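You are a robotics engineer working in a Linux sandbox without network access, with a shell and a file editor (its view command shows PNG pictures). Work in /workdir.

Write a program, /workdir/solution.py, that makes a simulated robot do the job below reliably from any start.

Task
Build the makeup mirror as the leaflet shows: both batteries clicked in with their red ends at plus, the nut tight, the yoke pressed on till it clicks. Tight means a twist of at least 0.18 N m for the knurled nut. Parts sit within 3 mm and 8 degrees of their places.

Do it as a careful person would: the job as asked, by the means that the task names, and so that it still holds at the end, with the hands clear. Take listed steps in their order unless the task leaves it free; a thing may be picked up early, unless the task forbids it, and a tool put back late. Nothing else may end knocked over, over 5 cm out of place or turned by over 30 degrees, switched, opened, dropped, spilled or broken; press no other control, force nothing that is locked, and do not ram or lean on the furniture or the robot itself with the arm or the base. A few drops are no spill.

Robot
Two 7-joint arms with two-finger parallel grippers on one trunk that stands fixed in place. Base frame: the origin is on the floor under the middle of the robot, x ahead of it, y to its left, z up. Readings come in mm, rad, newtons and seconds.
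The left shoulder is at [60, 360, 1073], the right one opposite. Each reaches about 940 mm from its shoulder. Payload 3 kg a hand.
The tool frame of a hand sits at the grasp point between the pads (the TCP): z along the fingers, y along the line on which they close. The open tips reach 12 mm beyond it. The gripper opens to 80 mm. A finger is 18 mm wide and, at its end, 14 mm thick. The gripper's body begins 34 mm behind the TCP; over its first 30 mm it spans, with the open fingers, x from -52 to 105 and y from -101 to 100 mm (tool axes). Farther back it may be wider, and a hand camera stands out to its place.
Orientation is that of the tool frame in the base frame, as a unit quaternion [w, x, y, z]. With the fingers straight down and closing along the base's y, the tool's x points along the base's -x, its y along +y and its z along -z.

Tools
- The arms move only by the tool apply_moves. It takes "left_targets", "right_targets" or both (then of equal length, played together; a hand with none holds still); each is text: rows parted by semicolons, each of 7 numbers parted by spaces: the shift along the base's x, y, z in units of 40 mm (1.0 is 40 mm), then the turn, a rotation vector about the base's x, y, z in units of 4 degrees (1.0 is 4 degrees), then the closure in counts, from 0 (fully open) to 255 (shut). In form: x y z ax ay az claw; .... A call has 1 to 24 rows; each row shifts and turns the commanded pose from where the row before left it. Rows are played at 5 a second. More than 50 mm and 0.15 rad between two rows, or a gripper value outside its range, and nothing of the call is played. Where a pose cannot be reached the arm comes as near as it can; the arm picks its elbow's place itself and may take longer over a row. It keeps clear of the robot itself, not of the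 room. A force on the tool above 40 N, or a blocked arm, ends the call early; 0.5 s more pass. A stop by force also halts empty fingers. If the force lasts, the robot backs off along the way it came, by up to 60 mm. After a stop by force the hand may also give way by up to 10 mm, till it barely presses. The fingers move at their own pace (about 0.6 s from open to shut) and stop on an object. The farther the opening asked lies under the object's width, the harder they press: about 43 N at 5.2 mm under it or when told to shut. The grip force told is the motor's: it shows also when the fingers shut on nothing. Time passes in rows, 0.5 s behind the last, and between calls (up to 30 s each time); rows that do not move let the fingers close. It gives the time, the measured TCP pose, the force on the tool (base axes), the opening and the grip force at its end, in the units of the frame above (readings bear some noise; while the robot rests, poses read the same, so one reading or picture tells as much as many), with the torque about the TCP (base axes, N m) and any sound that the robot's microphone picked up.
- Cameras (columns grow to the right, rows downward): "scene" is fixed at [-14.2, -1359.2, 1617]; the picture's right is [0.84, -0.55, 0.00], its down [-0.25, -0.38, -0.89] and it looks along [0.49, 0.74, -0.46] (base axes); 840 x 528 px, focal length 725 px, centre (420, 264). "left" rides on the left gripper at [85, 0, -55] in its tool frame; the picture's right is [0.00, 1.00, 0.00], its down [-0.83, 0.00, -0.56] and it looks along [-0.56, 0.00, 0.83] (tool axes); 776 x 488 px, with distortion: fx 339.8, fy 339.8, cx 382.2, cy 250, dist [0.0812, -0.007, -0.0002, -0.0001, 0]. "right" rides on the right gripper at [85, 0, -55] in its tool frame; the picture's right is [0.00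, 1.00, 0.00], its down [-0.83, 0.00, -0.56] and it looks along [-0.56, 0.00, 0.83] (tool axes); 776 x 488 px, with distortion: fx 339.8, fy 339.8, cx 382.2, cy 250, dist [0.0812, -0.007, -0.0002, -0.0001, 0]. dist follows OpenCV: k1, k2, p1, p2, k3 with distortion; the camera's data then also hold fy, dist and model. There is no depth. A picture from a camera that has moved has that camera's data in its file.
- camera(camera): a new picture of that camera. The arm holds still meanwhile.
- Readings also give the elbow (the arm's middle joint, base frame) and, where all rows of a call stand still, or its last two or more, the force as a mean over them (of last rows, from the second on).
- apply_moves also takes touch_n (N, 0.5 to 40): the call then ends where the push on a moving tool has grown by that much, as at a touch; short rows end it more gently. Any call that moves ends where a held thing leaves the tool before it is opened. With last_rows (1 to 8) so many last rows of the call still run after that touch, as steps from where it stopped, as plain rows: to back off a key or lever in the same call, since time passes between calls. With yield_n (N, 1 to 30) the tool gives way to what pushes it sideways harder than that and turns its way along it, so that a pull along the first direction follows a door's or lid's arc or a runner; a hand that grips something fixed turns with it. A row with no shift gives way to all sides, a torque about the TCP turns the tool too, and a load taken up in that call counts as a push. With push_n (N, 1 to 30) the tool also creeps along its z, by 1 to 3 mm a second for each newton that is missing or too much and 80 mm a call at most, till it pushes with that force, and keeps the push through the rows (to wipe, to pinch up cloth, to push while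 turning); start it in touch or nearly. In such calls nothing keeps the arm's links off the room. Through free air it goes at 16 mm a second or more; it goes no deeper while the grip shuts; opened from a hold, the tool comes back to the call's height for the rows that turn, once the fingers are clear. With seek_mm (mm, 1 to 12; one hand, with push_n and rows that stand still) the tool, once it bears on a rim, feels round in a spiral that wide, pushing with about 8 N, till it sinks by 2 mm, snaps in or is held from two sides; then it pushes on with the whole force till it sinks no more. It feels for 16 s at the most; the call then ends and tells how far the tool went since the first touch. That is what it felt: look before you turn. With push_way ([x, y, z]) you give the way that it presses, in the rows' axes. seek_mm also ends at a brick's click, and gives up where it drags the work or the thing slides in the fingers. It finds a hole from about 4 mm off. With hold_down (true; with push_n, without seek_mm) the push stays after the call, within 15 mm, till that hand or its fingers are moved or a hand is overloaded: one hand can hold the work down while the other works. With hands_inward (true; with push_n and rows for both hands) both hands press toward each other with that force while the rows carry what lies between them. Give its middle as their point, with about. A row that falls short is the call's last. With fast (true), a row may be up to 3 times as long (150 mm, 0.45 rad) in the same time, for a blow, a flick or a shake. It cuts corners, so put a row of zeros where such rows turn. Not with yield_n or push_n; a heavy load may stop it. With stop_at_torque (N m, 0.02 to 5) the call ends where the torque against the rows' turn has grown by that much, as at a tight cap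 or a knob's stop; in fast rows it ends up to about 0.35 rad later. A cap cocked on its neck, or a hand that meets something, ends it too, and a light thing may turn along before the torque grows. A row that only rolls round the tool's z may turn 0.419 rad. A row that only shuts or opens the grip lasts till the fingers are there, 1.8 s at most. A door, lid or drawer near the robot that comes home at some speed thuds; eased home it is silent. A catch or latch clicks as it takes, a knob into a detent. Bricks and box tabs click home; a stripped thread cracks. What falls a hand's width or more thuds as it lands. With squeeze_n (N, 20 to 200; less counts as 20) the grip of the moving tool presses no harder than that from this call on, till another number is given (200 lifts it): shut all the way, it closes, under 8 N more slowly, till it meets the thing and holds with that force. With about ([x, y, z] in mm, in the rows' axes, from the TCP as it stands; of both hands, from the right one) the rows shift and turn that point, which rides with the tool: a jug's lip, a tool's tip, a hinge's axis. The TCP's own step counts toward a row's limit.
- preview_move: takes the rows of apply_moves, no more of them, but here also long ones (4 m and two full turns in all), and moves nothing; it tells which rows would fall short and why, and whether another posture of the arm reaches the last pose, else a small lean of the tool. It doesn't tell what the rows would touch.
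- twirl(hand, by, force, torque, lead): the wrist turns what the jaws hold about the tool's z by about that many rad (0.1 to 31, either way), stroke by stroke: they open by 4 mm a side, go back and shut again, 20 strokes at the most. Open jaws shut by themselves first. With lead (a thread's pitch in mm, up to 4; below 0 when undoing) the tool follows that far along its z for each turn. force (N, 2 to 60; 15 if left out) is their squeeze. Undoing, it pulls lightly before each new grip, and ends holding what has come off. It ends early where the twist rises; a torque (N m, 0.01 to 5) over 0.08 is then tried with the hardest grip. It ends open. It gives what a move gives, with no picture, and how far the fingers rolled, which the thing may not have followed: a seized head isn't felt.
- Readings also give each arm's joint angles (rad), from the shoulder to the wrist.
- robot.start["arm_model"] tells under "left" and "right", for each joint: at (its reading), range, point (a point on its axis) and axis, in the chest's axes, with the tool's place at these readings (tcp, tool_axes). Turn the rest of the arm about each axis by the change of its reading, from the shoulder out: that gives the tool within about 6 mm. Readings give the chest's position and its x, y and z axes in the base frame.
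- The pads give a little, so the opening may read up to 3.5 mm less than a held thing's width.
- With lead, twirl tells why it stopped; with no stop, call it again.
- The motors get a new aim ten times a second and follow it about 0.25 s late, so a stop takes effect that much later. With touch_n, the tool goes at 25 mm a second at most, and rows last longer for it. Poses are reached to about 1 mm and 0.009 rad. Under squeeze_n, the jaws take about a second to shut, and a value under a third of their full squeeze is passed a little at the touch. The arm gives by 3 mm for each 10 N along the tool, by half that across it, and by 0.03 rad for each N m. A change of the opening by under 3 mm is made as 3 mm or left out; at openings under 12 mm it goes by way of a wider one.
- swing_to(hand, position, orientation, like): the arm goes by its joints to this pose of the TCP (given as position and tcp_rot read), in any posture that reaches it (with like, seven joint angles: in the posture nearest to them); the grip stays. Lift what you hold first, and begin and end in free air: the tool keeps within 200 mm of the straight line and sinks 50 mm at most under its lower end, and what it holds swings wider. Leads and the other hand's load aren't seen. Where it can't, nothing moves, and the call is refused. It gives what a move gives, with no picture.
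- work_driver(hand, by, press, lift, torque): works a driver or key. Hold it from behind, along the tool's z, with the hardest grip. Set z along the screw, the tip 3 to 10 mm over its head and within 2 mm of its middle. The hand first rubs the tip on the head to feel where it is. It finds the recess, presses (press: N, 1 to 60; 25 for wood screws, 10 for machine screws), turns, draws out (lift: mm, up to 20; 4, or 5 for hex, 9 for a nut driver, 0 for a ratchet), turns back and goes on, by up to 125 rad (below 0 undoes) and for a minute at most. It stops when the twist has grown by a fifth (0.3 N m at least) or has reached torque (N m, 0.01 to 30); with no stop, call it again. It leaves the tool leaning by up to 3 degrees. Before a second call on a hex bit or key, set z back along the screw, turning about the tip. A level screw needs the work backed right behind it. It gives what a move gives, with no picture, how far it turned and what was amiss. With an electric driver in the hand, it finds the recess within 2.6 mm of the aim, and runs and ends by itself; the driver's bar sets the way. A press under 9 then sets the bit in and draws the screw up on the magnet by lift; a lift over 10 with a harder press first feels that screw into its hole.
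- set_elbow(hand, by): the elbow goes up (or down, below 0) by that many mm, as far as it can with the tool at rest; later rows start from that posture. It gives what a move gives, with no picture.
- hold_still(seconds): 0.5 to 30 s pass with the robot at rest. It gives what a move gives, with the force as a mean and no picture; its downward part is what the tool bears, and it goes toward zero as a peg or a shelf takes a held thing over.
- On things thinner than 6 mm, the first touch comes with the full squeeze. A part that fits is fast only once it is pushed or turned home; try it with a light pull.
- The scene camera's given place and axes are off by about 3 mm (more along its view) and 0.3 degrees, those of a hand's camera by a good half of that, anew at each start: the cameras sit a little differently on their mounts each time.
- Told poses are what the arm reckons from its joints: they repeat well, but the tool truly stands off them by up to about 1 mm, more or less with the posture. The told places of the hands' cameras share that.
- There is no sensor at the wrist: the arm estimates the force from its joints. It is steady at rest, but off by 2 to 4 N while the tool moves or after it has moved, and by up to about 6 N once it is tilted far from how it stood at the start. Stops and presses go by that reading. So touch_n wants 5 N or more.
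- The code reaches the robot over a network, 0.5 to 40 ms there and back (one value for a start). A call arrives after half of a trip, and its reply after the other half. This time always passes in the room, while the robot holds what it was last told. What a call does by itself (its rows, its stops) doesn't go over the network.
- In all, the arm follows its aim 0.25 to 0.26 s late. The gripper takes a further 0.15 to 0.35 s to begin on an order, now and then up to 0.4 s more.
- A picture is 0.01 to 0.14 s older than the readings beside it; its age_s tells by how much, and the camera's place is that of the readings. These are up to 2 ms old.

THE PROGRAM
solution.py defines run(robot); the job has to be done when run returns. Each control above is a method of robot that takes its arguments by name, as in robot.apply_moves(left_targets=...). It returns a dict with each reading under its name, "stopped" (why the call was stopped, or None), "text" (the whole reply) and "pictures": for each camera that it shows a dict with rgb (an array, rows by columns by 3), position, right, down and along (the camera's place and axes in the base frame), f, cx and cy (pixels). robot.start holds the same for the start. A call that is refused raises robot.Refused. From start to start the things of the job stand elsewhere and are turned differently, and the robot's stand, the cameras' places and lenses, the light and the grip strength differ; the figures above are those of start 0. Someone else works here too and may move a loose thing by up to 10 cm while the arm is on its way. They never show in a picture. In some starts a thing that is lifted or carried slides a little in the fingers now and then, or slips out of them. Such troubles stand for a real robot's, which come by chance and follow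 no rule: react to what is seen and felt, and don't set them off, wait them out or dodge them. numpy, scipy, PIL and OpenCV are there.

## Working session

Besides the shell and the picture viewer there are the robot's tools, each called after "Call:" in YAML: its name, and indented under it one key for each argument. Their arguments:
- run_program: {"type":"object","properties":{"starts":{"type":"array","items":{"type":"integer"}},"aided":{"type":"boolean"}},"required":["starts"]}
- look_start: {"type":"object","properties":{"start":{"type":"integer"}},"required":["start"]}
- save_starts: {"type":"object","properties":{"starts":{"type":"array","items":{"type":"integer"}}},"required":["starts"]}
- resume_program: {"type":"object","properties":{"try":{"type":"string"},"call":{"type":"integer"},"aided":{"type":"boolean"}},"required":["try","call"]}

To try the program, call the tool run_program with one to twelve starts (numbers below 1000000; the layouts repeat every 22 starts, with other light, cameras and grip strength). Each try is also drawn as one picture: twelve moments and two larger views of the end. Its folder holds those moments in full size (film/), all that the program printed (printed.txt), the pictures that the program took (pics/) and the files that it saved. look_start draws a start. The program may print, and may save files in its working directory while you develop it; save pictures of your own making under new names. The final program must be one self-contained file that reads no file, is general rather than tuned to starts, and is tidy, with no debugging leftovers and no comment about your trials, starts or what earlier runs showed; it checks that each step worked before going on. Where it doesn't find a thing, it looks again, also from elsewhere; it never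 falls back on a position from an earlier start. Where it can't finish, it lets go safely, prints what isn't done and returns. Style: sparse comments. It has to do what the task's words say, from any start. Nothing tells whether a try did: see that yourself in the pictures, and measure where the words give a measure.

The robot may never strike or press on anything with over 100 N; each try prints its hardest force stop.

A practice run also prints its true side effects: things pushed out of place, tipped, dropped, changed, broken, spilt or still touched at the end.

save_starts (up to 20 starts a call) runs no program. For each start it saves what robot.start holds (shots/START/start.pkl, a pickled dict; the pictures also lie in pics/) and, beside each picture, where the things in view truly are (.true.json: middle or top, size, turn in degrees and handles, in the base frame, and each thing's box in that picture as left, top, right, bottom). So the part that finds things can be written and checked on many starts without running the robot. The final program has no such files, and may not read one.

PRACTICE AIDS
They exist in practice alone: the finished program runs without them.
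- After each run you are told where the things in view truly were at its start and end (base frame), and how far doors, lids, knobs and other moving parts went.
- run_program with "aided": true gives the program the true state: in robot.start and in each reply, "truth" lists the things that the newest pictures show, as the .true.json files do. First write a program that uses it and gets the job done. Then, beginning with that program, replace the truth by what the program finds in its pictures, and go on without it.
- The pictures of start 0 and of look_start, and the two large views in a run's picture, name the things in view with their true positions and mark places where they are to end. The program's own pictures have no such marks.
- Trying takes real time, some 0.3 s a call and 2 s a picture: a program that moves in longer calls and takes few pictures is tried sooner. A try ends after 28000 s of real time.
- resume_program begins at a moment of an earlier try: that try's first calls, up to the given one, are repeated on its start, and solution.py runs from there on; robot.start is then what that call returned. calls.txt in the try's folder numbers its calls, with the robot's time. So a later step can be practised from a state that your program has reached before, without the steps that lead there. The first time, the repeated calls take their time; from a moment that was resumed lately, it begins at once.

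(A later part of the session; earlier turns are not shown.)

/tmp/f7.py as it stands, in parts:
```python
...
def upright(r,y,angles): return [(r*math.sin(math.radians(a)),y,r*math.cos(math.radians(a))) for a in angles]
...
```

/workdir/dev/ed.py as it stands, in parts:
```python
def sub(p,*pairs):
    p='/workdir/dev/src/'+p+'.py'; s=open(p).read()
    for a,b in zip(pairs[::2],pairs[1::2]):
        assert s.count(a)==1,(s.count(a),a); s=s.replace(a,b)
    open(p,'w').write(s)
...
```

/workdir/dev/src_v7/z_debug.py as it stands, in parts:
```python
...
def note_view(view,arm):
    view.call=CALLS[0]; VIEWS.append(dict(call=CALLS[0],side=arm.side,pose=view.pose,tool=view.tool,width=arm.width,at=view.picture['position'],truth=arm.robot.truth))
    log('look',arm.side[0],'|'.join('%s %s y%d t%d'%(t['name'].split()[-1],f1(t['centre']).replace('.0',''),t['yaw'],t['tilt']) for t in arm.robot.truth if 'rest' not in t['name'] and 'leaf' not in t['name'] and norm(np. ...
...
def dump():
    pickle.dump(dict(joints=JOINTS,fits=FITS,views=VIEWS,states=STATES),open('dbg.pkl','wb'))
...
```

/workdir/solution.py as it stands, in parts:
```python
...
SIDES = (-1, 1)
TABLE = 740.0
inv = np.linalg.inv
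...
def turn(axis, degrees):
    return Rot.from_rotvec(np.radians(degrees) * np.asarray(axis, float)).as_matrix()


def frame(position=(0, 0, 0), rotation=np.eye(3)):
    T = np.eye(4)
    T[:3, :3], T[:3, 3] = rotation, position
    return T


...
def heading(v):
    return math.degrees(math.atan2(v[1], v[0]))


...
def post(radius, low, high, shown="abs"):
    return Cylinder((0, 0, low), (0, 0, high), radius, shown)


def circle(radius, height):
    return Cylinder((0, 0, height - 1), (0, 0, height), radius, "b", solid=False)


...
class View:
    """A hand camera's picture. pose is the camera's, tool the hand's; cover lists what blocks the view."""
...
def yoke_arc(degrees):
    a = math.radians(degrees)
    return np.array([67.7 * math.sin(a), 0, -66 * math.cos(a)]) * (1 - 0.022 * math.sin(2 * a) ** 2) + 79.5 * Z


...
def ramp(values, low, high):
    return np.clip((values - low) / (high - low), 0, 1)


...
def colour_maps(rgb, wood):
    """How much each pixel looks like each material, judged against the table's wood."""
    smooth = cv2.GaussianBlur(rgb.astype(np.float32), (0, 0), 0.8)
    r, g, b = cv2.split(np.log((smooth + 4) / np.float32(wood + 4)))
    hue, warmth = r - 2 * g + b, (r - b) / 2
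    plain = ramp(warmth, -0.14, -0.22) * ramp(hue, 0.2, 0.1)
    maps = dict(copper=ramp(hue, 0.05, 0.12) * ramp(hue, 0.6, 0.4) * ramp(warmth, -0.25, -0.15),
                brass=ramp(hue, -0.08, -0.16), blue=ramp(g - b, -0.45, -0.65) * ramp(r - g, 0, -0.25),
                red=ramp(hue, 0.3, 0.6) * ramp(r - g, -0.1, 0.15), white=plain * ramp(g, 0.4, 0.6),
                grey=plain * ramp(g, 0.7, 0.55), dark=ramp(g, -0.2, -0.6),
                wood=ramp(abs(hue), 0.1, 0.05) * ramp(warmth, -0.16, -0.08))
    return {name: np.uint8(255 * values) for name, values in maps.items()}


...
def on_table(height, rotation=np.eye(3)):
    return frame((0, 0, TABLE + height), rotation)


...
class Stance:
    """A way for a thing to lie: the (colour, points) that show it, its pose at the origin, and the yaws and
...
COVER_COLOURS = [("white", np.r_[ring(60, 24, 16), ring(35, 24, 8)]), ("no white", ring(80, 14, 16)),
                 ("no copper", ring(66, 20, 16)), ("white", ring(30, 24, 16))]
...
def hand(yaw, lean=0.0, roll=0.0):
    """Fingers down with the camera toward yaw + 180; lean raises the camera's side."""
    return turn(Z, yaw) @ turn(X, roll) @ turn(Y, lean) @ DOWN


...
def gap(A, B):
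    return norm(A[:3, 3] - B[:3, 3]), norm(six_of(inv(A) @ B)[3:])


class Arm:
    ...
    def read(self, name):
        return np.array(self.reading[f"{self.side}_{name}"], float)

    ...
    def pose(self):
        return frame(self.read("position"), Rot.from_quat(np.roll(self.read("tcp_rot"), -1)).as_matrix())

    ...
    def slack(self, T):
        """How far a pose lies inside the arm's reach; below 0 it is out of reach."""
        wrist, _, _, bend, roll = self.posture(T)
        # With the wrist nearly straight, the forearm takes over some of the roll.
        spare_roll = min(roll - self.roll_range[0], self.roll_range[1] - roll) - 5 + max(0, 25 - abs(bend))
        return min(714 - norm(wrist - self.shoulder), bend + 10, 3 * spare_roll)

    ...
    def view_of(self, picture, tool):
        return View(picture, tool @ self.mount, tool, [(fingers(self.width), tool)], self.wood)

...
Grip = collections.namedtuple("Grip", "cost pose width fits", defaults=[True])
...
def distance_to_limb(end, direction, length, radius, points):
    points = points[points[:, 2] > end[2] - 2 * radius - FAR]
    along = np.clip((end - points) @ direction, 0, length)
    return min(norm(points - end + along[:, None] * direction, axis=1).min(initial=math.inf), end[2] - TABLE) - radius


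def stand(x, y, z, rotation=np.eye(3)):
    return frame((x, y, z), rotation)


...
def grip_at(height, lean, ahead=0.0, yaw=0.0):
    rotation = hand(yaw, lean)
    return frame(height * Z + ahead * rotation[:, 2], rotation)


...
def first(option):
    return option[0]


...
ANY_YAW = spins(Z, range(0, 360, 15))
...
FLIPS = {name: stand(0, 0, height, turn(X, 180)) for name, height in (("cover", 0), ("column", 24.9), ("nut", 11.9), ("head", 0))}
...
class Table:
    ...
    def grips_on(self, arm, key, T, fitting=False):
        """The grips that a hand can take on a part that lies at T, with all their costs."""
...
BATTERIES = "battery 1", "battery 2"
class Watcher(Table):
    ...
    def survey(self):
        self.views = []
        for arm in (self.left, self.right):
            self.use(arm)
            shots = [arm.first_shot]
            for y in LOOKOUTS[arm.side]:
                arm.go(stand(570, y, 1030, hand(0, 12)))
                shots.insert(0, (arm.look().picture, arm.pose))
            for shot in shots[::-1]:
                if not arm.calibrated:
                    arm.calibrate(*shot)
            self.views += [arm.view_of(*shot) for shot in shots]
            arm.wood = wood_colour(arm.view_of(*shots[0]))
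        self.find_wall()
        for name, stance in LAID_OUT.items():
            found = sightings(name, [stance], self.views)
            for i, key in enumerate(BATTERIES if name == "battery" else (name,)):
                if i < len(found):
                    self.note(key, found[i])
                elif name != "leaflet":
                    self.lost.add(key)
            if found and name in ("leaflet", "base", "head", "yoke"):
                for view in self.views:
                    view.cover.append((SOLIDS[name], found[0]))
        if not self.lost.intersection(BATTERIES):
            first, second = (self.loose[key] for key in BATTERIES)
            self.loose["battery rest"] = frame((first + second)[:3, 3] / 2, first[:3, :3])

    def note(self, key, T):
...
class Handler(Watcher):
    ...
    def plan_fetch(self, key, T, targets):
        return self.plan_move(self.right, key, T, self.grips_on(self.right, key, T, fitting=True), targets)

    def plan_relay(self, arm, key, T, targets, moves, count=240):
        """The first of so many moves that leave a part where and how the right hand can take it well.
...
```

```bash
cd /workdir; sed -n 430,840p dev/src/d_job.py; cat dev/src/e_run.py; cat dev/ed.py; cat dev/build.py
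```

```text
            plan = self.plan_shove(arm, key)
            if plan:
                pushed, pose, shift = plan
                log('shove', pushed, f1(pose[:3, 3]), f1(shift))  #D
                self.aim, arm.opening = pose, 0
                self.travel(lifted(pose, 70), pose)
                self.lost.update((key, pushed))
                arm.go(lifted(pose, 25), step=20, touch_n=10)
                arm.go(pose, step=5, within=1.2, touch_n=10)
                arm.move(shifted(pose, shift), 5, touch_n=14 if pushed == key else 25)
                self.loose[pushed] = shifted(self.loose[pushed], (arm.pose - pose)[:3, 3] - 10 * unit(shift))
                arm.move(shifted(arm.pose, -6 * unit(shift)))
                arm.rise(60)
                break
        self.lost.add(key)
        raise Trouble(f"the {kind(key)} could not be gripped where it was")

    def plan_slide(self, goal):
        """The cost and the grip on a post of the head's rest that is easiest for sliding it to the goal."""
        points, own = self.obstacles("head", "head rest"), np.r_[SKINS["head rest"], SKINS["head"]]
        rest = self.loose["head rest"]
        return min((Plan(sum(self.effort(self.right, T @ grip, 27, points, apply(T, own), 1.5) for T in (rest, goal)), grip)
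                    for grip in POST_GRIPS), key=first)

    def slide_rest(self, goal):
        """Slides the head's rest over the table, with the head if that is on it."""
        self.use(self.right)
        arm, loaded = self.right, "head" in self.loose
        cost, grip = self.plan_slide(goal)
        if cost == math.inf:
            raise Trouble("the head's rest is out of reach")
        self.lost.update(["head"] * loaded)
        back = stand(0, 0, -45)
        self.aim, arm.opening = self.loose["head rest"] @ grip, OPEN
        self.travel(self.aim @ back, self.aim, goal @ grip, goal @ grip @ back)
        self.measure("head rest", arm.look(), 15)
        self.lost.add("head rest")
        pose = frame((*self.loose["head rest"][:2, 3], LAID_OUT["head"].pose[2, 3]), turn(Z, heading(self.loose["head rest"][:, 0])))
        try:
            arm.opening = 27
            arm.go(pose @ grip @ stand(0, 0, -20), step=10, within=1.2)
            arm.go(pose @ grip, step=5, within=1.2, touch_n=10)
            if abs(arm.jaws(0) - 17) > 3:
                raise Trouble("the grip on the head's rest failed")
            arm.go(shifted(frame((*goal[:2, 3], pose[2, 3]), turn(Z, heading(goal[:, 0]))) @ grip, 0.5 * Z), step=8)
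            self.loose["head rest"] = arm.pose @ inv(grip)
        finally:
            # The inner finger has to get out from under the head before it rises.
            arm.jaws(22)
            arm.move(shifted(arm.pose, -20 * unit(arm.pose[:3, 2] * (1, 1, 0.1))), 7)
            arm.move(arm.pose @ stand(0, 0, -35), 10)
        arm.jaws(OPEN)
        self.measure("head rest", arm.look(), 20)
        self.note("head" if loaded else "head rest", self.loose["head rest"])

    def pull_rest(self, targets):
        """Slides the head's rest toward the robot, no farther than the hand needs to take the head."""
        rest = self.loose["head rest"]
        if self.rest_home is None:
            self.rest_home = rest
        nearby = cKDTree(self.obstacles("head", "head rest")[:, :2])
        inward, options = unit((self.right.shoulder - rest[:3, 3]) * (1, 1, 0)), [(math.inf, None)]
        for distance, aside in itertools.product(range(30, 221, 15), (0, -25, 25, -50, 50)):
            goal = shifted(rest, distance * turn(Z, aside) @ inward)
            swept = np.concatenate([apply(shifted(rest, k * (goal - rest)[:3, 3]), SKINS["head rest"]) for k in (0.3, 0.65, 1)])
            if nearby.query(swept[:, :2])[0].min() > 12 and self.plan_slide(goal)[0] < math.inf:
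                self.loose["head rest"] = goal
                options.append((self.plan_fetch("head", goal, targets).cost, goal))
                self.loose["head rest"] = rest
                if options[-1][0] < 10:
                    break
        goal = min(options, key=first)[1]
        if goal is None:
            raise Trouble("the head is out of reach")
        log('rest goes by', f1((goal - rest)[:2, 3]), len(options))  #D
        self.slide_rest(goal)

    def fetch(self, keys, seats):
        """Has the right hand take one of the parts, so that it can be put at one of the seats in the base."""
        targets = [self.base @ seat for seat in seats]
        if self.held:
            self.look()
            if self.arm is self.right and self.grip.fits and self.choose(targets) is not None:
                return
            self.put_aside()
        self.locate(keys)
        for moves_left in (3, 2, 1, 0):
            self.use(self.right)
            (_, grip), key = min(((self.plan_fetch(key, self.loose[key], targets), key) for key in keys), key=lambda option: option[0].cost)
            if grip:
                return self.pick(key, grip)
            if moves_left and key == "head" and gap(self.loose[key], self.loose["head rest"])[0] < 5:
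                self.pull_rest(targets)
            elif moves_left:
                self.bring_closer(key, targets)
        raise Trouble(f"the {kind(key)} cannot be gripped where it is")

    def align(self, seats, above, aside=0.0):
        """Brings the held part exactly over one of its seats, that much above it; gives the seat and the hand's pose there.

        On the way it stops higher up, and that far aside, to see the base."""
        arm, name, clearance = self.arm, kind(self.held), self.gauge(self.arm, self.load)

        def lookout(pose):
            spots = [shifted(pose, (above + 22) * Z + aside * turn(Z, heading(pose[:, 0]) + angle) @ X) for angle in (180, 135, -135, 90, -90)]
            return max(spots, key=lambda T: min(clearance(T), arm.slack(T) + 10, 20))

        target = self.choose([self.base @ seat for seat in seats])
        if target is None:
            raise Trouble(f"the {name} cannot be put on as it is held")
        seat, pose, off = inv(self.base) @ target, target @ inv(self.hold), (arm.pose @ self.hold - target)[:3, 3]
        self.aim = pose
        if name in ROUND and norm(off[:2]) < 5 and off[2] < above - 8:
            return seat, shifted(arm.pose, -off[2] * Z)
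        for _ in range(3):
            self.travel(lookout(pose), pose)
            self.check_base(self.see_base())
            before, pose = pose, self.base @ seat @ inv(self.hold)
            if max(gap(before, pose)) < 5:
                break
        if gap(arm.pose, pose)[1] > 10:
            self.travel(lookout(pose), pose)
        arm.go(shifted(pose, (above + 22) * Z), step=20)
        arm.go(shifted(pose, (above + 8) * Z), step=20, touch_n=10)
        arm.go(shifted(pose, above * Z), step=20, within=1.0, touch_n=10)
        return seat, pose

    def hover(self, over):
        """Brings the empty hand a little above a pose."""
        arm = self.right
        if max(gap(arm.pose, over)) > 25:
            arm.opening = 56
            self.travel(shifted(over, 30 * Z))
        else:
            arm.rise(max(10, over[2, 3] - arm.pose[2, 3] + 5))
        arm.go(shifted(over, 14 * Z), within=1)

    def press_home(self):
        """Presses on what is below with the shut fingertips; tells whether it clicked."""
        arm = self.right
        arm.jaws(0)
        arm.lower(17, 6, 2)
        arm.press()
        log('click', arm.clicked, 'height %.1f' % arm.pose[2, 3])  #D
        arm.rise(15)
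        return arm.clicked

    def recover(self):
        """Frees the hand after a mishap, and notes the pose that it was after and a part that it has lost."""
        arm = self.arm
        arm.reading = self.robot.hold_still(seconds=1.0)
        if self.aim is not None and not (self.slipped and self.grip.fits):
            self.mishaps.append(self.aim)
        if self.slipped:
            key = self.release(0)
            self.loose[key] = frame((*self.loose[key][:2, 3], TABLE))
        if not self.held:
            arm.jaws(min(OPEN, arm.width + 14))
        if arm.pose[2, 3] < TABLE + 260:
            arm.move(shifted(arm.pose, (10 if self.held in ROUND else 30) * Z) if self.held else lifted(arm.pose, 30), 10)

    def start_afresh(self):
        self.arm.untwist()
        if self.held:
            self.put_aside()

    def let_go(self):
        """Empties the hand: onto a free place if it can, else onto whatever is below."""
        try:
            self.put_aside()
        except Trouble:
            self.recover()
        if self.held:
            self.arm.lower(self.arm.pose[2, 3] - TABLE, 7)
            self.release(18)
            self.arm.rise(45)


# ---------------------------------------------------------------- the steps

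PITCH = 1.75
TWIST = 0.32


class Job(Handler):
    def __init__(self, robot):
        super().__init__(robot)
        self.rest_home = None

    def set_base(self):
        """Reads the base, and shifts or turns it a little where the hand could not work on it."""
        if self.held and self.held not in BATTERIES:
            self.put_aside()
        self.read_base()
        if self.has("cover") or self.handy(self.base, self.obstacles("base"), 3):
            return
        if self.held:
            self.put_aside()
        points, base = self.obstacles("base"), self.base
        nearby = cKDTree(points[:, :2])
        for x, y, angle in sorted(grid_of(range(-160, 161, 10), range(-160, 161, 10), range(-45, 46, 5)), key=lambda v: norm(v * (1, 1, 1.5))):
            place = frame(base[:3, 3] + (x, y, 0), turn(Z, angle) @ base[:3, :3])
            if nearby.query(place[:2, 3])[0] > 75 and self.handy(place, points, 16) and self.is_bare(place[:3, 3], 75):
                log('base goes by', x, y, angle)  #D
                grip = self.plan_fetch("base", base, [place]).grip
                if grip:
                    self.pick("base", grip)
                    self.put_down(place, [place])
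                    return self.read_base()
                break
        raise Trouble("the base is out of reach")

    def click_in(self, slot):
        """Presses a battery into its clips; one that lies aslant, on an end wall, is pressed toward its high end."""
        arm, expected = self.right, self.base @ shifted(slot, 5 * Z)
        self.hover(self.base @ slot @ grip_at(7, 10, -12, math.copysign(90, slot[1, 3])))
        view = arm.look()
        view.cover.append((ROD + BLADE, self.base))
        T, share = best(fit(BATTERY, expected @ spin, [view], np.array([2, 0.5, 1.5, 0.1, 3, 1])) for spin in spins(Y, (0, -9, 9)))
        log('level %.2f' % share, f1(six_of(inv(expected) @ T)))  #D
        if share < 0.38:
            raise Trouble("the battery is not on its clips")
        if abs(T[2, 0]) > math.sin(math.radians(5)):
            arm.go(shifted(arm.pose, math.copysign(10, T[2, 0]) * self.base[:3, 0] + 2 * Z), within=1)
        self.press_home()

    def put_battery(self):
        arm, keys = self.right, [key for key in BATTERIES if key in self.loose or key in self.lost or key == self.held]
        taken = [T[1, 3] for name, T in self.fitted if name == "battery"]
        slots = [stand(0, y, PARTS["battery"].seat) for y in (-SLOT, SLOT) if y not in taken]
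        if not self.held:
            self.locate(keys)
        key, slot = next(((key, slot) for key in keys for slot in slots if self.lies_on(key, slot, 10, 16)), (None, None))
        if key is None:
            seats = [shifted(slot, 11 * Z) @ spin for slot in slots for spin in ROLLED]
            self.fetch(keys, seats)
            slot = stand(0, self.align(seats, 5)[0][1, 3].round(), PARTS["battery"].seat)
            if SKEW: arm.go(shifted(arm.pose, SKEW.pop(0) * self.base[:3, 0]), within=0.6)  #D
            arm.lower(14, 6, 2)
            key = self.release(8)
        self.click_in(slot)
        arm.opening = OPEN
        arm.rise(50)
        view = arm.look()
        self.check_seat(key, slot, view)
        minus, plus = (view.sample("red", apply(self.base @ slot, grid_of((15 * end, 19 * end), 0, 0))) for end in SIDES)
        log('red ends', f2((minus, plus)))  #D
        if minus > plus + 0.3:
            self.lost.add(key)
            raise Trouble("the battery lies the wrong way round")
        self.count_in(key, slot)

    def thread_on(self, name):
        """Lowers the cover, the column or the nut over the rod; the nut stays on top of the thread."""
        arm, height = self.right, PARTS[name].seat + (10 if name == "nut" else 0)
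        seat = stand(0, 0, height)
        self.locate([name])
        if not self.lies_on(name, seat):
            seats = [seat @ spin for spin in ANY_YAW]
            self.fetch([name], seats)
            pose = self.align(seats, 113 - height, 110 if name == "cover" else 0)[1]
            self.set_in(pose)
            if name == "nut" and arm.pose[2, 3] < pose[2, 3] - 4.5:
                # Only its underside catches on the thread.
                self.hold = self.first_hold = self.hold @ FLIPS["nut"]
                arm.rise(36, 6)
                raise Trouble("the nut is upside down")
            self.release(18)
            arm.rise(124 - height)
            arm.jaws(OPEN)
        self.check_seat(name, seat, self.see_base())
        self.count_in(name, seat)

    def stroke_nut(self, yaw, firmly):
        """Turns the nut by one stroke of the wrist; gives the angle and whether the twist stopped it."""
        arm, nut = self.right, self.fitted[-1][1]
        arm.spin((yaw - tilt_and_yaw(arm.pose)[1] + 20) % 360 - 20)
        arm.go(stand(*self.base[:2, 3], TABLE + nut[2, 3] + 14, hand(yaw)), within=1)
        if abs(arm.jaws(0) - PARTS["nut"].grips[0].width) > 2.5:
            raise Trouble("the grip on the nut failed")
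        start = tilt_and_yaw(arm.pose)[1]
        stopped = arm.spin(-280, 5, stop_at_torque=TWIST, push_n=20, push_way=[0, 0, -1]) if firmly else arm.spin(-280)
        angle = (start - tilt_and_yaw(arm.pose)[1] + 20) % 360 - 20
        nut[2, 3] = max(PARTS["nut"].seat, nut[2, 3] - PITCH * angle / 360)
        arm.jaws(44)
        log('turned %.0f' % angle, 'to %.1f' % nut[2, 3])  #D
        if stopped and "torque" not in stopped:
            raise Trouble(stopped)
        return angle, bool(stopped)

    def screw_nut(self):
        """Runs the nut down, then turns it, with the base pressed down, till the twist stops two strokes running."""
        arm, nut, seat = self.right, self.fitted[-1][1], PARTS["nut"].seat
        yaw = heading(self.base[:3, 3] - arm.shoulder) - arm.roll_range[0] - 20
        arm.opening = 44
        self.travel(stand(*self.base[:2, 3], TABLE + 140, hand(yaw)))
        self.check_base(arm.look())
        note_nut(self)  #D
        while nut[2, 3] > seat + 2.4:
            self.stroke_nut(yaw, False)
        stopped = tight = False
        for _ in range(7):
            stopped_before, (angle, stopped) = stopped, self.stroke_nut(yaw, True)
            tight = stopped_before and stopped and angle < 45
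            if tight:
                break
        arm.rise(45)
        arm.jaws(OPEN)
        view = arm.look()
        note_nut(self)  #D
        self.check_base(view)
        fits = [fit(NUT, self.base @ stand(0, 0, seat + up), [view], np.array([0.5, 0.5, 3, 0.5, 0.5, 0.1])) for up in (0, 5, 10)]
        height = (inv(self.base) @ best(fits)[0])[2, 3]
        log('nut height %.1f' % height, 'tight', tight)  #D
        if height > seat + 3:
            nut[2, 3] = height
        if height > seat + 3 or not tight:
            raise Trouble("the nut is not tight")

    def put_yoke(self):
        arm, seats = self.right, [shifted(spin, PARTS["yoke"].seat * Z) for spin in HALF_TURN]
        if not self.held:
            self.locate(["yoke"])
        seat = next((seat for seat in seats if self.lies_on("yoke", seat, 6)), None)
        if seat is None:
            self.fetch(["yoke"], seats)
            seat, pose = self.align(seats, 19)
            self.set_in(pose)
            self.release(18)
            self.loose["base"] = shifted(self.base, (arm.pose - pose)[:3, 3] * (0.5, 0.5, 0))
        overs = [self.base @ seat @ grip_at(32.5, 0, yaw=yaw) for yaw in (-21, 21, 159, 201)]
        self.hover(min((over for over in overs if arm.slack(over) > -10), key=lambda over: gap(over, arm.pose)[1], default=overs[0]))
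        clicked = self.press_home()
        arm.rise(70)
        arm.jaws(OPEN)
        self.check_seat("yoke", seat, arm.look())
        if not clicked:
            raise Trouble("the yoke did not click")
        self.count_in("yoke", seat)

    def put_head(self):
        arm, seats = self.right, [shifted(spin, PARTS["head"].seat * Z) for spin in HALF_TURN]
        self.locate(["head"])
        seat = next((seat for seat in seats if self.lies_on("head", seat)), None)
        if seat is None:
            self.fetch(["head"], seats)
            seat, pose = self.align(seats, 20)
            self.set_in(pose, 4)
            self.release(30)
            arm.rise(45)
            arm.jaws(OPEN)
        self.check_seat("head", seat, self.see_base())
        self.count_in("head", seat)

    def put_rest_back(self):
        if self.rest_home is not None:
            self.locate(["head rest"])
            if self.loose["head rest"][:3, 0] @ self.rest_home[:3, 0] < 0:
                self.rest_home = self.rest_home @ HALF_TURN[1]
            self.slide_rest(self.rest_home)
            distance, angle = gap(self.loose["head rest"], self.rest_home)
            if distance > 25 or angle > 15:
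                raise Trouble("the head's rest is not back in its place")

    def attempt(self, title, step):
        """Tries a step till it works, freeing the hand and looking again after each mishap."""
        for failures in range(10):
            self.aim = None
            try:
                if failures in (4, 7):
                    self.start_afresh()
                if "base" in self.lost and step not in (self.set_base, self.let_go, self.park):
                    self.set_base()
                step()
                return True
            except (Trouble, self.robot.Refused) as trouble:
                print(f"{title}: {str(trouble)[:70]}")
                log('TROUBLE', title, trouble)  #D
                self.recover()
        return False

    def steps(self):
        return [("looking over the table", self.survey), ("readying the base", self.set_base),
                ("the first battery", self.put_battery), ("the second battery", self.put_battery),
                *[(f"the {name}", functools.partial(self.thread_on, name)) for name in ROUND],
                ("tightening the nut", self.screw_nut), ("reading the blade", self.read_base), ("the yoke", self.put_yoke),
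                ("the mirror head", self.put_head), ("putting the head's rest back", self.put_rest_back)]


def work(job, steps):
    try:
        while steps and job.attempt(*steps[0]):
            save_state(job, steps[0][0])  #D
            steps.pop(0)
    except Exception as error:
        print(f"{steps[0][0]}: {error!r}")
        log(traceback.format_exc())  #D
    if steps:
        save_state(job, 'gave up')  #D
        print("Not done:", ", ".join(title for title, _ in steps))
    else:
        print("The mirror is built.")
    if job.held:
        job.attempt("letting go", job.let_go)
    job.attempt("clearing the hand", job.park)


def run(robot):
    job = Job(robot)
    work(job, job.steps())
def sub(p,*pairs):
    p='/workdir/dev/src/'+p+'.py'; s=open(p).read()
    for a,b in zip(pairs[::2],pairs[1::2]):
        assert s.count(a)==1,(s.count(a),a); s=s.replace(a,b)
    open(p,'w').write(s)
def put(p,name,text):
    "replace the def of that name"
    import re
    p='/workdir/dev/src/'+p+'.py'; s=open(p).read()
    m=list(re.finditer(r'^( *)def %s\(.*\n(?:(?:\1 .*)?\n)*'%name,s,re.M)); assert len(m)==1,(len(m),name); m=m[0]
    tail=len(m.group(0))-len(m.group(0).rstrip('\n'))
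    open(p,'w').write(s[:m.start()]+text.strip('\n')+'\n'*tail+s[m.end():] if text.strip() else s[:m.start()]+s[m.end():])
import sys
# usage: build.py [final] files...
a=sys.argv[1:]; final=a and a[0]=='final'
if final: a=a[1:]
src=''.join(open('/workdir/dev/src/'+f+'.py').read() for f in a)
if final: src=''.join(l for l in src.splitlines(True) if not l.rstrip().endswith('#D'))
else: src+=open('/workdir/dev/src/z_debug.py').read()
open('/workdir/solution.py','w').write(src); compile(src,'s','exec'); print(len(src.splitlines()),'lines')
```

```bash
cd /workdir; cp solution.py /tmp/before.py; grep -n -A4 "def look(self)" dev/src/b_arm.py; awk 'length>128 && !/#D$/ {print FILENAME": "FNR": "length": "$0}' dev/src/{a_vision,a2_parts,b_arm,c_plan,d_job}.py; grep -n "#" solution.py
```

```text
201:    def look(self):
202-        view = self.view_of(self.robot.camera(camera=self.side)["pictures"][self.side], self.pose)
203-        note_view(view, self)  #D
204-        return view
205-
dev/src/a_vision.py: 219: 134:         return View(self.picture, frame(by) @ self.pose, frame(by) @ self.tool, [(solids, frame(by) @ T) for solids, T in self.cover])
dev/src/a_vision.py: 372: 134: COLUMN = [post(10.92, 0.6, 24.3)] + [circle(r, 12.45 + s * h) for s in SIDES for r, h in ((6.11, 11.65), (7.23, 12.5), (10.45, 12.5))]
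dev/src/a2_parts.py: 45: 135:     "yoke": Stance(YOKE_COLOURS + [("no copper", mirrored((18, 14, 16), (35, 14, 24), (48, 14, 34)))], on_table(12), range(0, 180, 3)),
dev/src/a2_parts.py: 61: 137:     "cover": [Stance(COVER_COLOURS, on_table(0), lifts=(0, 12, 16)), Stance(COVER_COLOURS, on_table(38.8, turn(X, 180)), lifts=(0, 12))],
dev/src/a2_parts.py: 68: 136:                        ("no copper", grid_of(0, (-7, 0, 7), (-12, 37)))], on_table(10.8, ON_ITS_SIDE), range(0, 180, 10), (0, 12, 40))],
dev/src/c_plan.py: 74: 130: FLIPS = {name: stand(0, 0, height, turn(X, 180)) for name, height in (("cover", 0), ("column", 24.9), ("nut", 11.9), ("head", 0))}
dev/src/c_plan.py: 86: 153: YOKE_GRIPS += [Grip(6 + abs(lean) / 20, frame(yoke_arc(angle), turn(Y, -angle) @ turn(X, roll)) @ grip_at(0, lean, -5 - abs(lean) / 11, yaw), 7.8, False)
dev/src/c_plan.py: 100: 130:                    + [Grip(8, grip_at(16, lean, -8), 21.1) for lean in (-45, -55)] + [Grip(8, grip_at(13, -89, -4), 21.1, False)],
dev/src/c_plan.py: 102: 130:     "nut": Part(80, [Grip(abs(lean) / 10 + 4 * (lean < 0), grip_at(14 + abs(lean) / 15, lean), 31.0) for lean in (0, 15, 30, -27)]
dev/src/c_plan.py: 105: 140:                 [(SAME, ANY_YAW), (SIDEWAYS, [tip @ spin for tip in spins(Y, (0, -12, 12)) for spin in ANY_YAW]), (FLIPS["nut"], ANY_YAW)]),
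dev/src/c_plan.py: 106: 135:     "yoke": Part(94, YOKE_GRIPS, HALF_TURN, [(SAME, HALF_TURN), (frame(rotation=turn(X, 91.4)), HALF_TURN)], (1.5, 0.5, 2.5, 2, 4, 3)),
dev/src/c_plan.py: 142: 131:                    distance_to_limb(wrist, forearm, 250, 70, points), distance_to_limb(wrist + 70 * pin, forearm, 120, 60, points),
dev/src/c_plan.py: 143: 140:                    corners[:, 2].min() - TABLE, 4 * (tips[:, 2].min() - TABLE), self.wall - corners[:, 1].max(), self.wall - wrist[1] - 130)
dev/src/c_plan.py: 164: 130:         return next((opening for opening in openings if all(self.room(arm, T, opening, points) > 3 for T in poses)), openings[-1])
dev/src/c_plan.py: 192: 149:                 queue += [(grip.cost + more, grip, target @ inv(hold)) for more, target in self.placings(arm, hold, grip.width, targets, points)[:2]]
dev/src/c_plan.py: 203: 129:             poses += [T @ stand(0, side * SLOT, height) @ grip_at(0, 10, -8, 90 * side) for side in SIDES for height in (38, 90)]
dev/src/c_plan.py: 215: 131:             touching = [(nearby.query(skin + far * way + 5 * Z, distance_upper_bound=4)[0] < 4).sum() for far in range(0, 121, 10)]
dev/src/c_plan.py: 232: 135:         """The push, of a part or of the base beside it, that leaves most room for gripping the part: the thing, a pose and a shift."""
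dev/src/c_plan.py: 243: 167:                 plans.append((cost / 2 + 5 * (pushed != key) + min([grip.cost for grip in grips] + [50]) - (min(room, 60) + min(apart, 120)) / 6, pushed, pose, shift))
dev/src/c_plan.py: 278: 132:             return stand(x if load is None else max(x, min(T[0, 3], 590)), y, z, hand(tilt_and_yaw(T)[1]) if upright else T[:3, :3])
dev/src/c_plan.py: 308: 138:         """(pose, ways to let go) for laying a part from T on bare table, the nearest and most open spots first; upright stays upright."""
dev/src/d_job.py: 96: 146:         slides = [fit(solids, shifted(expected, -drop * Z), [view], doubt * (1.5, 1, 1.5, 1, 2, 1), view.tool, 30)[0] for drop in (4, 11, 18, 25)]
dev/src/d_job.py: 136: 135:         return solids + [solid.raised(T[2, 3]) for name, T in self.fitted if name not in ("battery", "head") for solid in SOLIDS[name]]
dev/src/d_job.py: 177: 130:             flat, leaning = (fit(self.model(key), T, [close] + views, spread, frame(middle), 14) for spread in (ON_TABLE, ANYHOW))
dev/src/d_job.py: 201: 140:             T, share = best(fit(self.model(key), before @ spin, [view], doubt, upright_pivot(before), 14 * wide) for spin in spins(Z, yaws))
dev/src/d_job.py: 339: 132:         """Lowers the held part till it touches, feels for the way on if it is too high, and makes sure that it went all the way."""
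dev/src/d_job.py: 403: 137:             if max(gap(place, T)) < (20 if moves else 60) or moves == 1 and not any(self.grips_on(self.right, key, place, fitting=True)):
dev/src/d_job.py: 407: 136:                 onward = self.plan_fetch(key, place, targets) if moves == 1 else self.plan_relay(self.right, key, place, targets, 1, 48)
dev/src/d_job.py: 467: 133:         pose = frame((*self.loose["head rest"][:2, 3], LAID_OUT["head"].pose[2, 3]), turn(Z, heading(self.loose["head rest"][:, 0])))
dev/src/d_job.py: 518: 140:             (_, grip), key = min(((self.plan_fetch(key, self.loose[key], targets), key) for key in keys), key=lambda option: option[0].cost)
dev/src/d_job.py: 534: 143:             spots = [shifted(pose, (above + 22) * Z + aside * turn(Z, heading(pose[:, 0]) + angle) @ X) for angle in (180, 135, -135, 90, -90)]
dev/src/d_job.py: 630: 143:         for x, y, angle in sorted(grid_of(range(-160, 161, 10), range(-160, 161, 10), range(-45, 46, 5)), key=lambda v: norm(v * (1, 1, 1.5))):
dev/src/d_job.py: 648: 131:         T, share = best(fit(BATTERY, expected @ spin, [view], np.array([2, 0.5, 1.5, 0.1, 3, 1])) for spin in spins(Y, (0, -9, 9)))
dev/src/d_job.py: 741: 130:         fits = [fit(NUT, self.base @ stand(0, 0, seat + up), [view], np.array([0.5, 0.5, 3, 0.5, 0.5, 0.1])) for up in (0, 5, 10)]
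dev/src/d_job.py: 761: 133:         self.hover(min((over for over in overs if arm.slack(over) > -10), key=lambda over: gap(over, arm.pose)[1], default=overs[0]))
21:# ---------------------------------------------------------------- geometry
198:# ---------------------------------------------------------------- pictures
488:# ---------------------------------------------------------------- finding the parts
617:# ---------------------------------------------------------------- arms
700:        # With the wrist nearly straight, the forearm takes over some of the roll.
824:# ---------------------------------------------------------------- grips and room to move
1148:# ---------------------------------------------------------------- looking
1374:                # Each view is a little off; the earlier ones are made to agree with this one.
1423:# ---------------------------------------------------------------- handling
1452:            # The pads settle on the nearest flats of the hub.
1607:            # The inner finger has to get out from under the head before it rises.
1736:# ---------------------------------------------------------------- the steps
1817:                # Only its underside catches on the thread.
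```

```bash
cd /workdir; cat > /tmp/wrap.py <<'EOF'
exec(open('/workdir/dev/ed.py').read())
sub('a_vision',
 "        return View(self.picture, frame(by) @ self.pose, frame(by) @ self.tool, [(solids, frame(by) @ T) for solids, T in self.cover])",
 "        return View(self.picture, frame(by) @ self.pose, frame(by) @ self.tool,\n                    [(solids, frame(by) @ T) for solids, T in self.cover])",
 "COLUMN = [post(10.92, 0.6, 24.3)] + [circle(r, 12.45 + s * h) for s in SIDES for r, h in ((6.11, 11.65), (7.23, 12.5), (10.45, 12.5))]",
 "COLUMN = [post(10.92, 0.6, 24.3)] + [\n    circle(r, 12.45 + s * h) for s in SIDES for r, h in ((6.11, 11.65), (7.23, 12.5), (10.45, 12.5))]")
sub('a2_parts',
 "(48, 14, 34)))], on_table(12), range(0, 180, 3)),", "(48, 14, 34)))],\n                   on_table(12), range(0, 180, 3)),",
 "lifts=(0, 12, 16)), Stance(COVER_COLOURS,", "lifts=(0, 12, 16)),\n              Stance(COVER_COLOURS,",
 "(-12, 37)))], on_table(10.8,", "(-12, 37)))],\n                      on_table(10.8,")
sub('c_plan',
 'FLIPS = {name: stand(0, 0, height, turn(X, 180)) for name', 'FLIPS = {name: stand(0, 0, height, turn(X, 180))\n         for name',
 "YOKE_GRIPS += [Grip(6 + abs(lean) / 20, frame(yoke_arc(angle), turn(Y, -angle) @ turn(X, roll)) @ grip_at(0,", "YOKE_GRIPS += [Grip(6 + abs(lean) / 20, frame(yoke_arc(angle), turn(Y, -angle) @ turn(X, roll))\n                    @ grip_at(0,",
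 "for lean in (-45, -55)] + [Grip(8, grip_at(13, -89, -4), 21.1, False)],", "for lean in (-45, -55)]\n                   + [Grip(8, grip_at(13, -89, -4), 21.1, False)],",
 "grip_at(14 + abs(lean) / 15, lean), 31.0) for lean", "grip_at(14 + abs(lean) / 15, lean), 31.0)\n                     for lean",
 "for spin in ANY_YAW]), (FLIPS[\"nut\"], ANY_YAW)]),", "for spin in ANY_YAW]),\n                 (FLIPS[\"nut\"], ANY_YAW)]),",
 "HALF_TURN)], (1.5, 0.5, 2.5, 2, 4, 3)),", "HALF_TURN)],\n                 (1.5, 0.5, 2.5, 2, 4, 3)),",
 "250, 70, points), distance_to_limb(", "250, 70, points),\n                   distance_to_limb(",
 "4 * (tips[:, 2].min() - TABLE), self.wall", "4 * (tips[:, 2].min() - TABLE),\n                   self.wall",
 "> 3 for T in poses)), openings[-1])", "> 3 for T in poses)),\n                    openings[-1])",
 "target @ inv(hold)) for more, target in", "target @ inv(hold))\n                          for more, target in",
 "grip_at(0, 10, -8, 90 * side) for side", "grip_at(0, 10, -8, 90 * side)\n                      for side",
 "[0] < 4).sum() for far", "[0] < 4).sum()\n                        for far",
 "590)), y, z, hand(tilt_and_yaw", "590)), y, z,\n                         hand(tilt_and_yaw")
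sub('d_job',
 "view.tool, 30)[0] for drop in", "view.tool, 30)[0]\n                  for drop in",
 "for name, T in self.fitted if name not in (\"battery\", \"head\") for solid", "for name, T in self.fitted if name not in (\"battery\", \"head\")\n                         for solid",
 "frame(middle), 14) for spread", "frame(middle), 14)\n                             for spread",
 "14 * wide) for spin in", "14 * wide)\n                            for spin in",
 "LAID_OUT[\"head\"].pose[2, 3]), turn(Z, heading(self.loose", "LAID_OUT[\"head\"].pose[2, 3]),\n                     turn(Z, heading(self.loose",
 "key) for key in keys), key=lambda option", "key) for key in keys),\n                                 key=lambda option",
 "+ angle) @ X) for angle in", "+ angle) @ X)\n                     for angle in",
 "range(-45, 46, 5)), key=lambda v", "range(-45, 46, 5)),\n                                  key=lambda v",
 "0.1, 3, 1])) for spin in", "0.1, 3, 1]))\n                        for spin in",
 "0.5, 0.5, 0.1])) for up in", "0.5, 0.5, 0.1]))\n                for up in",
 "if arm.slack(over) > -10), key=lambda", "if arm.slack(over) > -10),\n                       key=lambda")
EOF
python3 /tmp/wrap.py && python3 dev/build.py final a_vision a2_parts b_arm c_plan d_job e_run && python3 - <<'EOF'
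import ast
print(ast.dump(ast.parse(open('/tmp/before.py').read()))==ast.dump(ast.parse(open('/workdir/solution.py').read())))
EOF
cat > /tmp/tidy.py <<'EOF'
exec(open('/workdir/dev/ed.py').read())
sub('a_vision',
 "                grey=plain * ramp(g, 0.7, 0.55), dark=ramp(g, -0.2, -0.6),\n                wood=", "                dark=ramp(g, -0.2, -0.6), wood=")
sub('b_arm',
 """        view = self.view_of(self.robot.camera(camera=self.side)["pictures"][self.side], self.pose)
        note_view(view, self)  #D
        return view
""", """        view = self.view_of(self.robot.camera(camera=self.side)["pictures"][self.side], self.pose); note_view(view, self); return view  #D
        return self.view_of(self.robot.camera(camera=self.side)["pictures"][self.side], self.pose)
""")
sub('c_plan',
 '"""The push, of a part or of the base beside it, that leaves most room for gripping the part: the thing, a pose and a shift."""',
 '"""(thing, hand pose, shift) for the push, of a part or of the base beside it, that best frees the part."""',
 """                plans.append((cost / 2 + 5 * (pushed != key) + min([grip.cost for grip in grips] + [50]) - (min(room, 60) + min(apart, 120)) / 6, pushed, pose, shift))
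""", """                cost = cost / 2 + 5 * (pushed != key) + min([grip.cost for grip in grips] + [50])
                plans.append((cost - (min(room, 60) + min(apart, 120)) / 6, pushed, pose, shift))
""",
 '"""(pose, ways to let go) for laying a part from T on bare table, the nearest and most open spots first; upright stays upright."""',
 '"""(pose, ways to let go) for laying a part from T on bare table, the nearest and most open spots first."""')
sub('d_job',
 '"""Lowers the held part till it touches, feels for the way on if it is too high, and makes sure that it went all the way."""',
 '"""Lowers the held part till it touches, and feels for the way on as long as it is too high."""',
 """            if max(gap(place, T)) < (20 if moves else 60) or moves == 1 and not any(self.grips_on(self.right, key, place, fitting=True)):
                continue
""", """            if max(gap(place, T)) < (20 if moves else 60):
                continue
            if moves == 1 and not any(self.grips_on(self.right, key, place, fitting=True)):
                continue
""",
 """                onward = self.plan_fetch(key, place, targets) if moves == 1 else self.plan_relay(self.right, key, place, targets, 1, 48)
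""", """                onward = (self.plan_fetch(key, place, targets) if moves == 1
                          else self.plan_relay(self.right, key, place, targets, 1, 48))
""",
 """            first, second = (self.loose[key] for key in BATTERIES)
            self.loose["battery rest"] = frame((first + second)[:3, 3] / 2, first[:3, :3])
""", """            one, other = (self.loose[key] for key in BATTERIES)
            self.loose["battery rest"] = frame((one + other)[:3, 3] / 2, one[:3, :3])
""")
EOF
python3 /tmp/tidy.py && python3 dev/build.py final a_vision a2_parts b_arm c_plan d_job e_run; sed -i "s/^STRESS *=.*/STRESS=()/" dev/src/x1.py; cat dev/src/x1.py; awk 'length>128' solution.py | wc -l; cp -r dev/src dev/src_v8; cp solution.py dev/final_v8.py; diff <(python3 -c "import ast;print(ast.unparse(ast.parse(open('/tmp/before.py').read())))") <(python3 -c "import ast;print(ast.unparse(ast.parse(open('solution.py').read())))") | cut -c1-260; grep -n "open(\|truth\|log(\|note_\|SKEW\|STRESS\|save_" solution.py
```

```text
1984 lines
True
1986 lines

def run(robot):
    robot=Counting(robot); job=Job(robot); t=_time.time()
    rng=np.random.default_rng(int(abs(robot.start['right_position'][0])*10)+SEED)
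    for n in STRESS: DROPS[n]=[rng.uniform(*SPAN)]
    try: work(job, job.steps())
    except Exception: log(traceback.format_exc()); print(traceback.format_exc()[-400:])
    log('real time %.0f'%(_time.time()-t)); dump()
STRESS=()
0
341c341
<     maps = dict(copper=ramp(hue, 0.05, 0.12) * ramp(hue, 0.6, 0.4) * ramp(warmth, -0.25, -0.15), brass=ramp(hue, -0.08, -0.16), blue=ramp(g - b, -0.45, -0.65) * ramp(r - g, 0, -0.25), red=ramp(hue, 0.3, 0.6) * ramp(r - g, -0.1, 0.15), white=plain * ramp(g, 0
---
>     maps = dict(copper=ramp(hue, 0.05, 0.12) * ramp(hue, 0.6, 0.4) * ramp(warmth, -0.25, -0.15), brass=ramp(hue, -0.08, -0.16), blue=ramp(g - b, -0.45, -0.65) * ramp(r - g, 0, -0.25), red=ramp(hue, 0.3, 0.6) * ramp(r - g, -0.1, 0.15), white=plain * ramp(g, 0
672,673c672
<         view = self.view_of(self.robot.camera(camera=self.side)['pictures'][self.side], self.pose)
<         return view
---
>         return self.view_of(self.robot.camera(camera=self.side)['pictures'][self.side], self.pose)
869c868
<         """The push, of a part or of the base beside it, that leaves most room for gripping the part: the thing, a pose and a shift."""
---
>         """(thing, hand pose, shift) for the push, of a part or of the base beside it, that best frees the part."""
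880c879,880
<                 plans.append((cost / 2 + 5 * (pushed != key) + min([grip.cost for grip in grips] + [50]) - (min(room, 60) + min(apart, 120)) / 6, pushed, pose, shift))
---
>                 cost = cost / 2 + 5 * (pushed != key) + min([grip.cost for grip in grips] + [50])
>                 plans.append((cost - (min(room, 60) + min(apart, 120)) / 6, pushed, pose, shift))
939c939
<         """(pose, ways to let go) for laying a part from T on bare table, the nearest and most open spots first; upright stays upright."""
---
>         """(pose, ways to let go) for laying a part from T on bare table, the nearest and most open spots first."""
1026,1027c1026,1027
<             first, second = (self.loose[key] for key in BATTERIES)
<             self.loose['battery rest'] = frame((first + second)[:3, 3] / 2, first[:3, :3])
---
>             one, other = (self.loose[key] for key in BATTERIES)
>             self.loose['battery rest'] = frame((one + other)[:3, 3] / 2, one[:3, :3])
1275c1275
<         """Lowers the held part till it touches, feels for the way on if it is too high, and makes sure that it went all the way."""
---
>         """Lowers the held part till it touches, and feels for the way on as long as it is too high."""
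1338c1338,1340
<             if max(gap(place, T)) < (20 if moves else 60) or (moves == 1 and (not any(self.grips_on(self.right, key, place, fitting=True)))):
---
>             if max(gap(place, T)) < (20 if moves else 60):
>                 continue
>             if moves == 1 and (not any(self.grips_on(self.right, key, place, fitting=True))):
399:    r, g, b = cv2.split(np.log((smooth + 4) / np.float32(wood + 4)))
```

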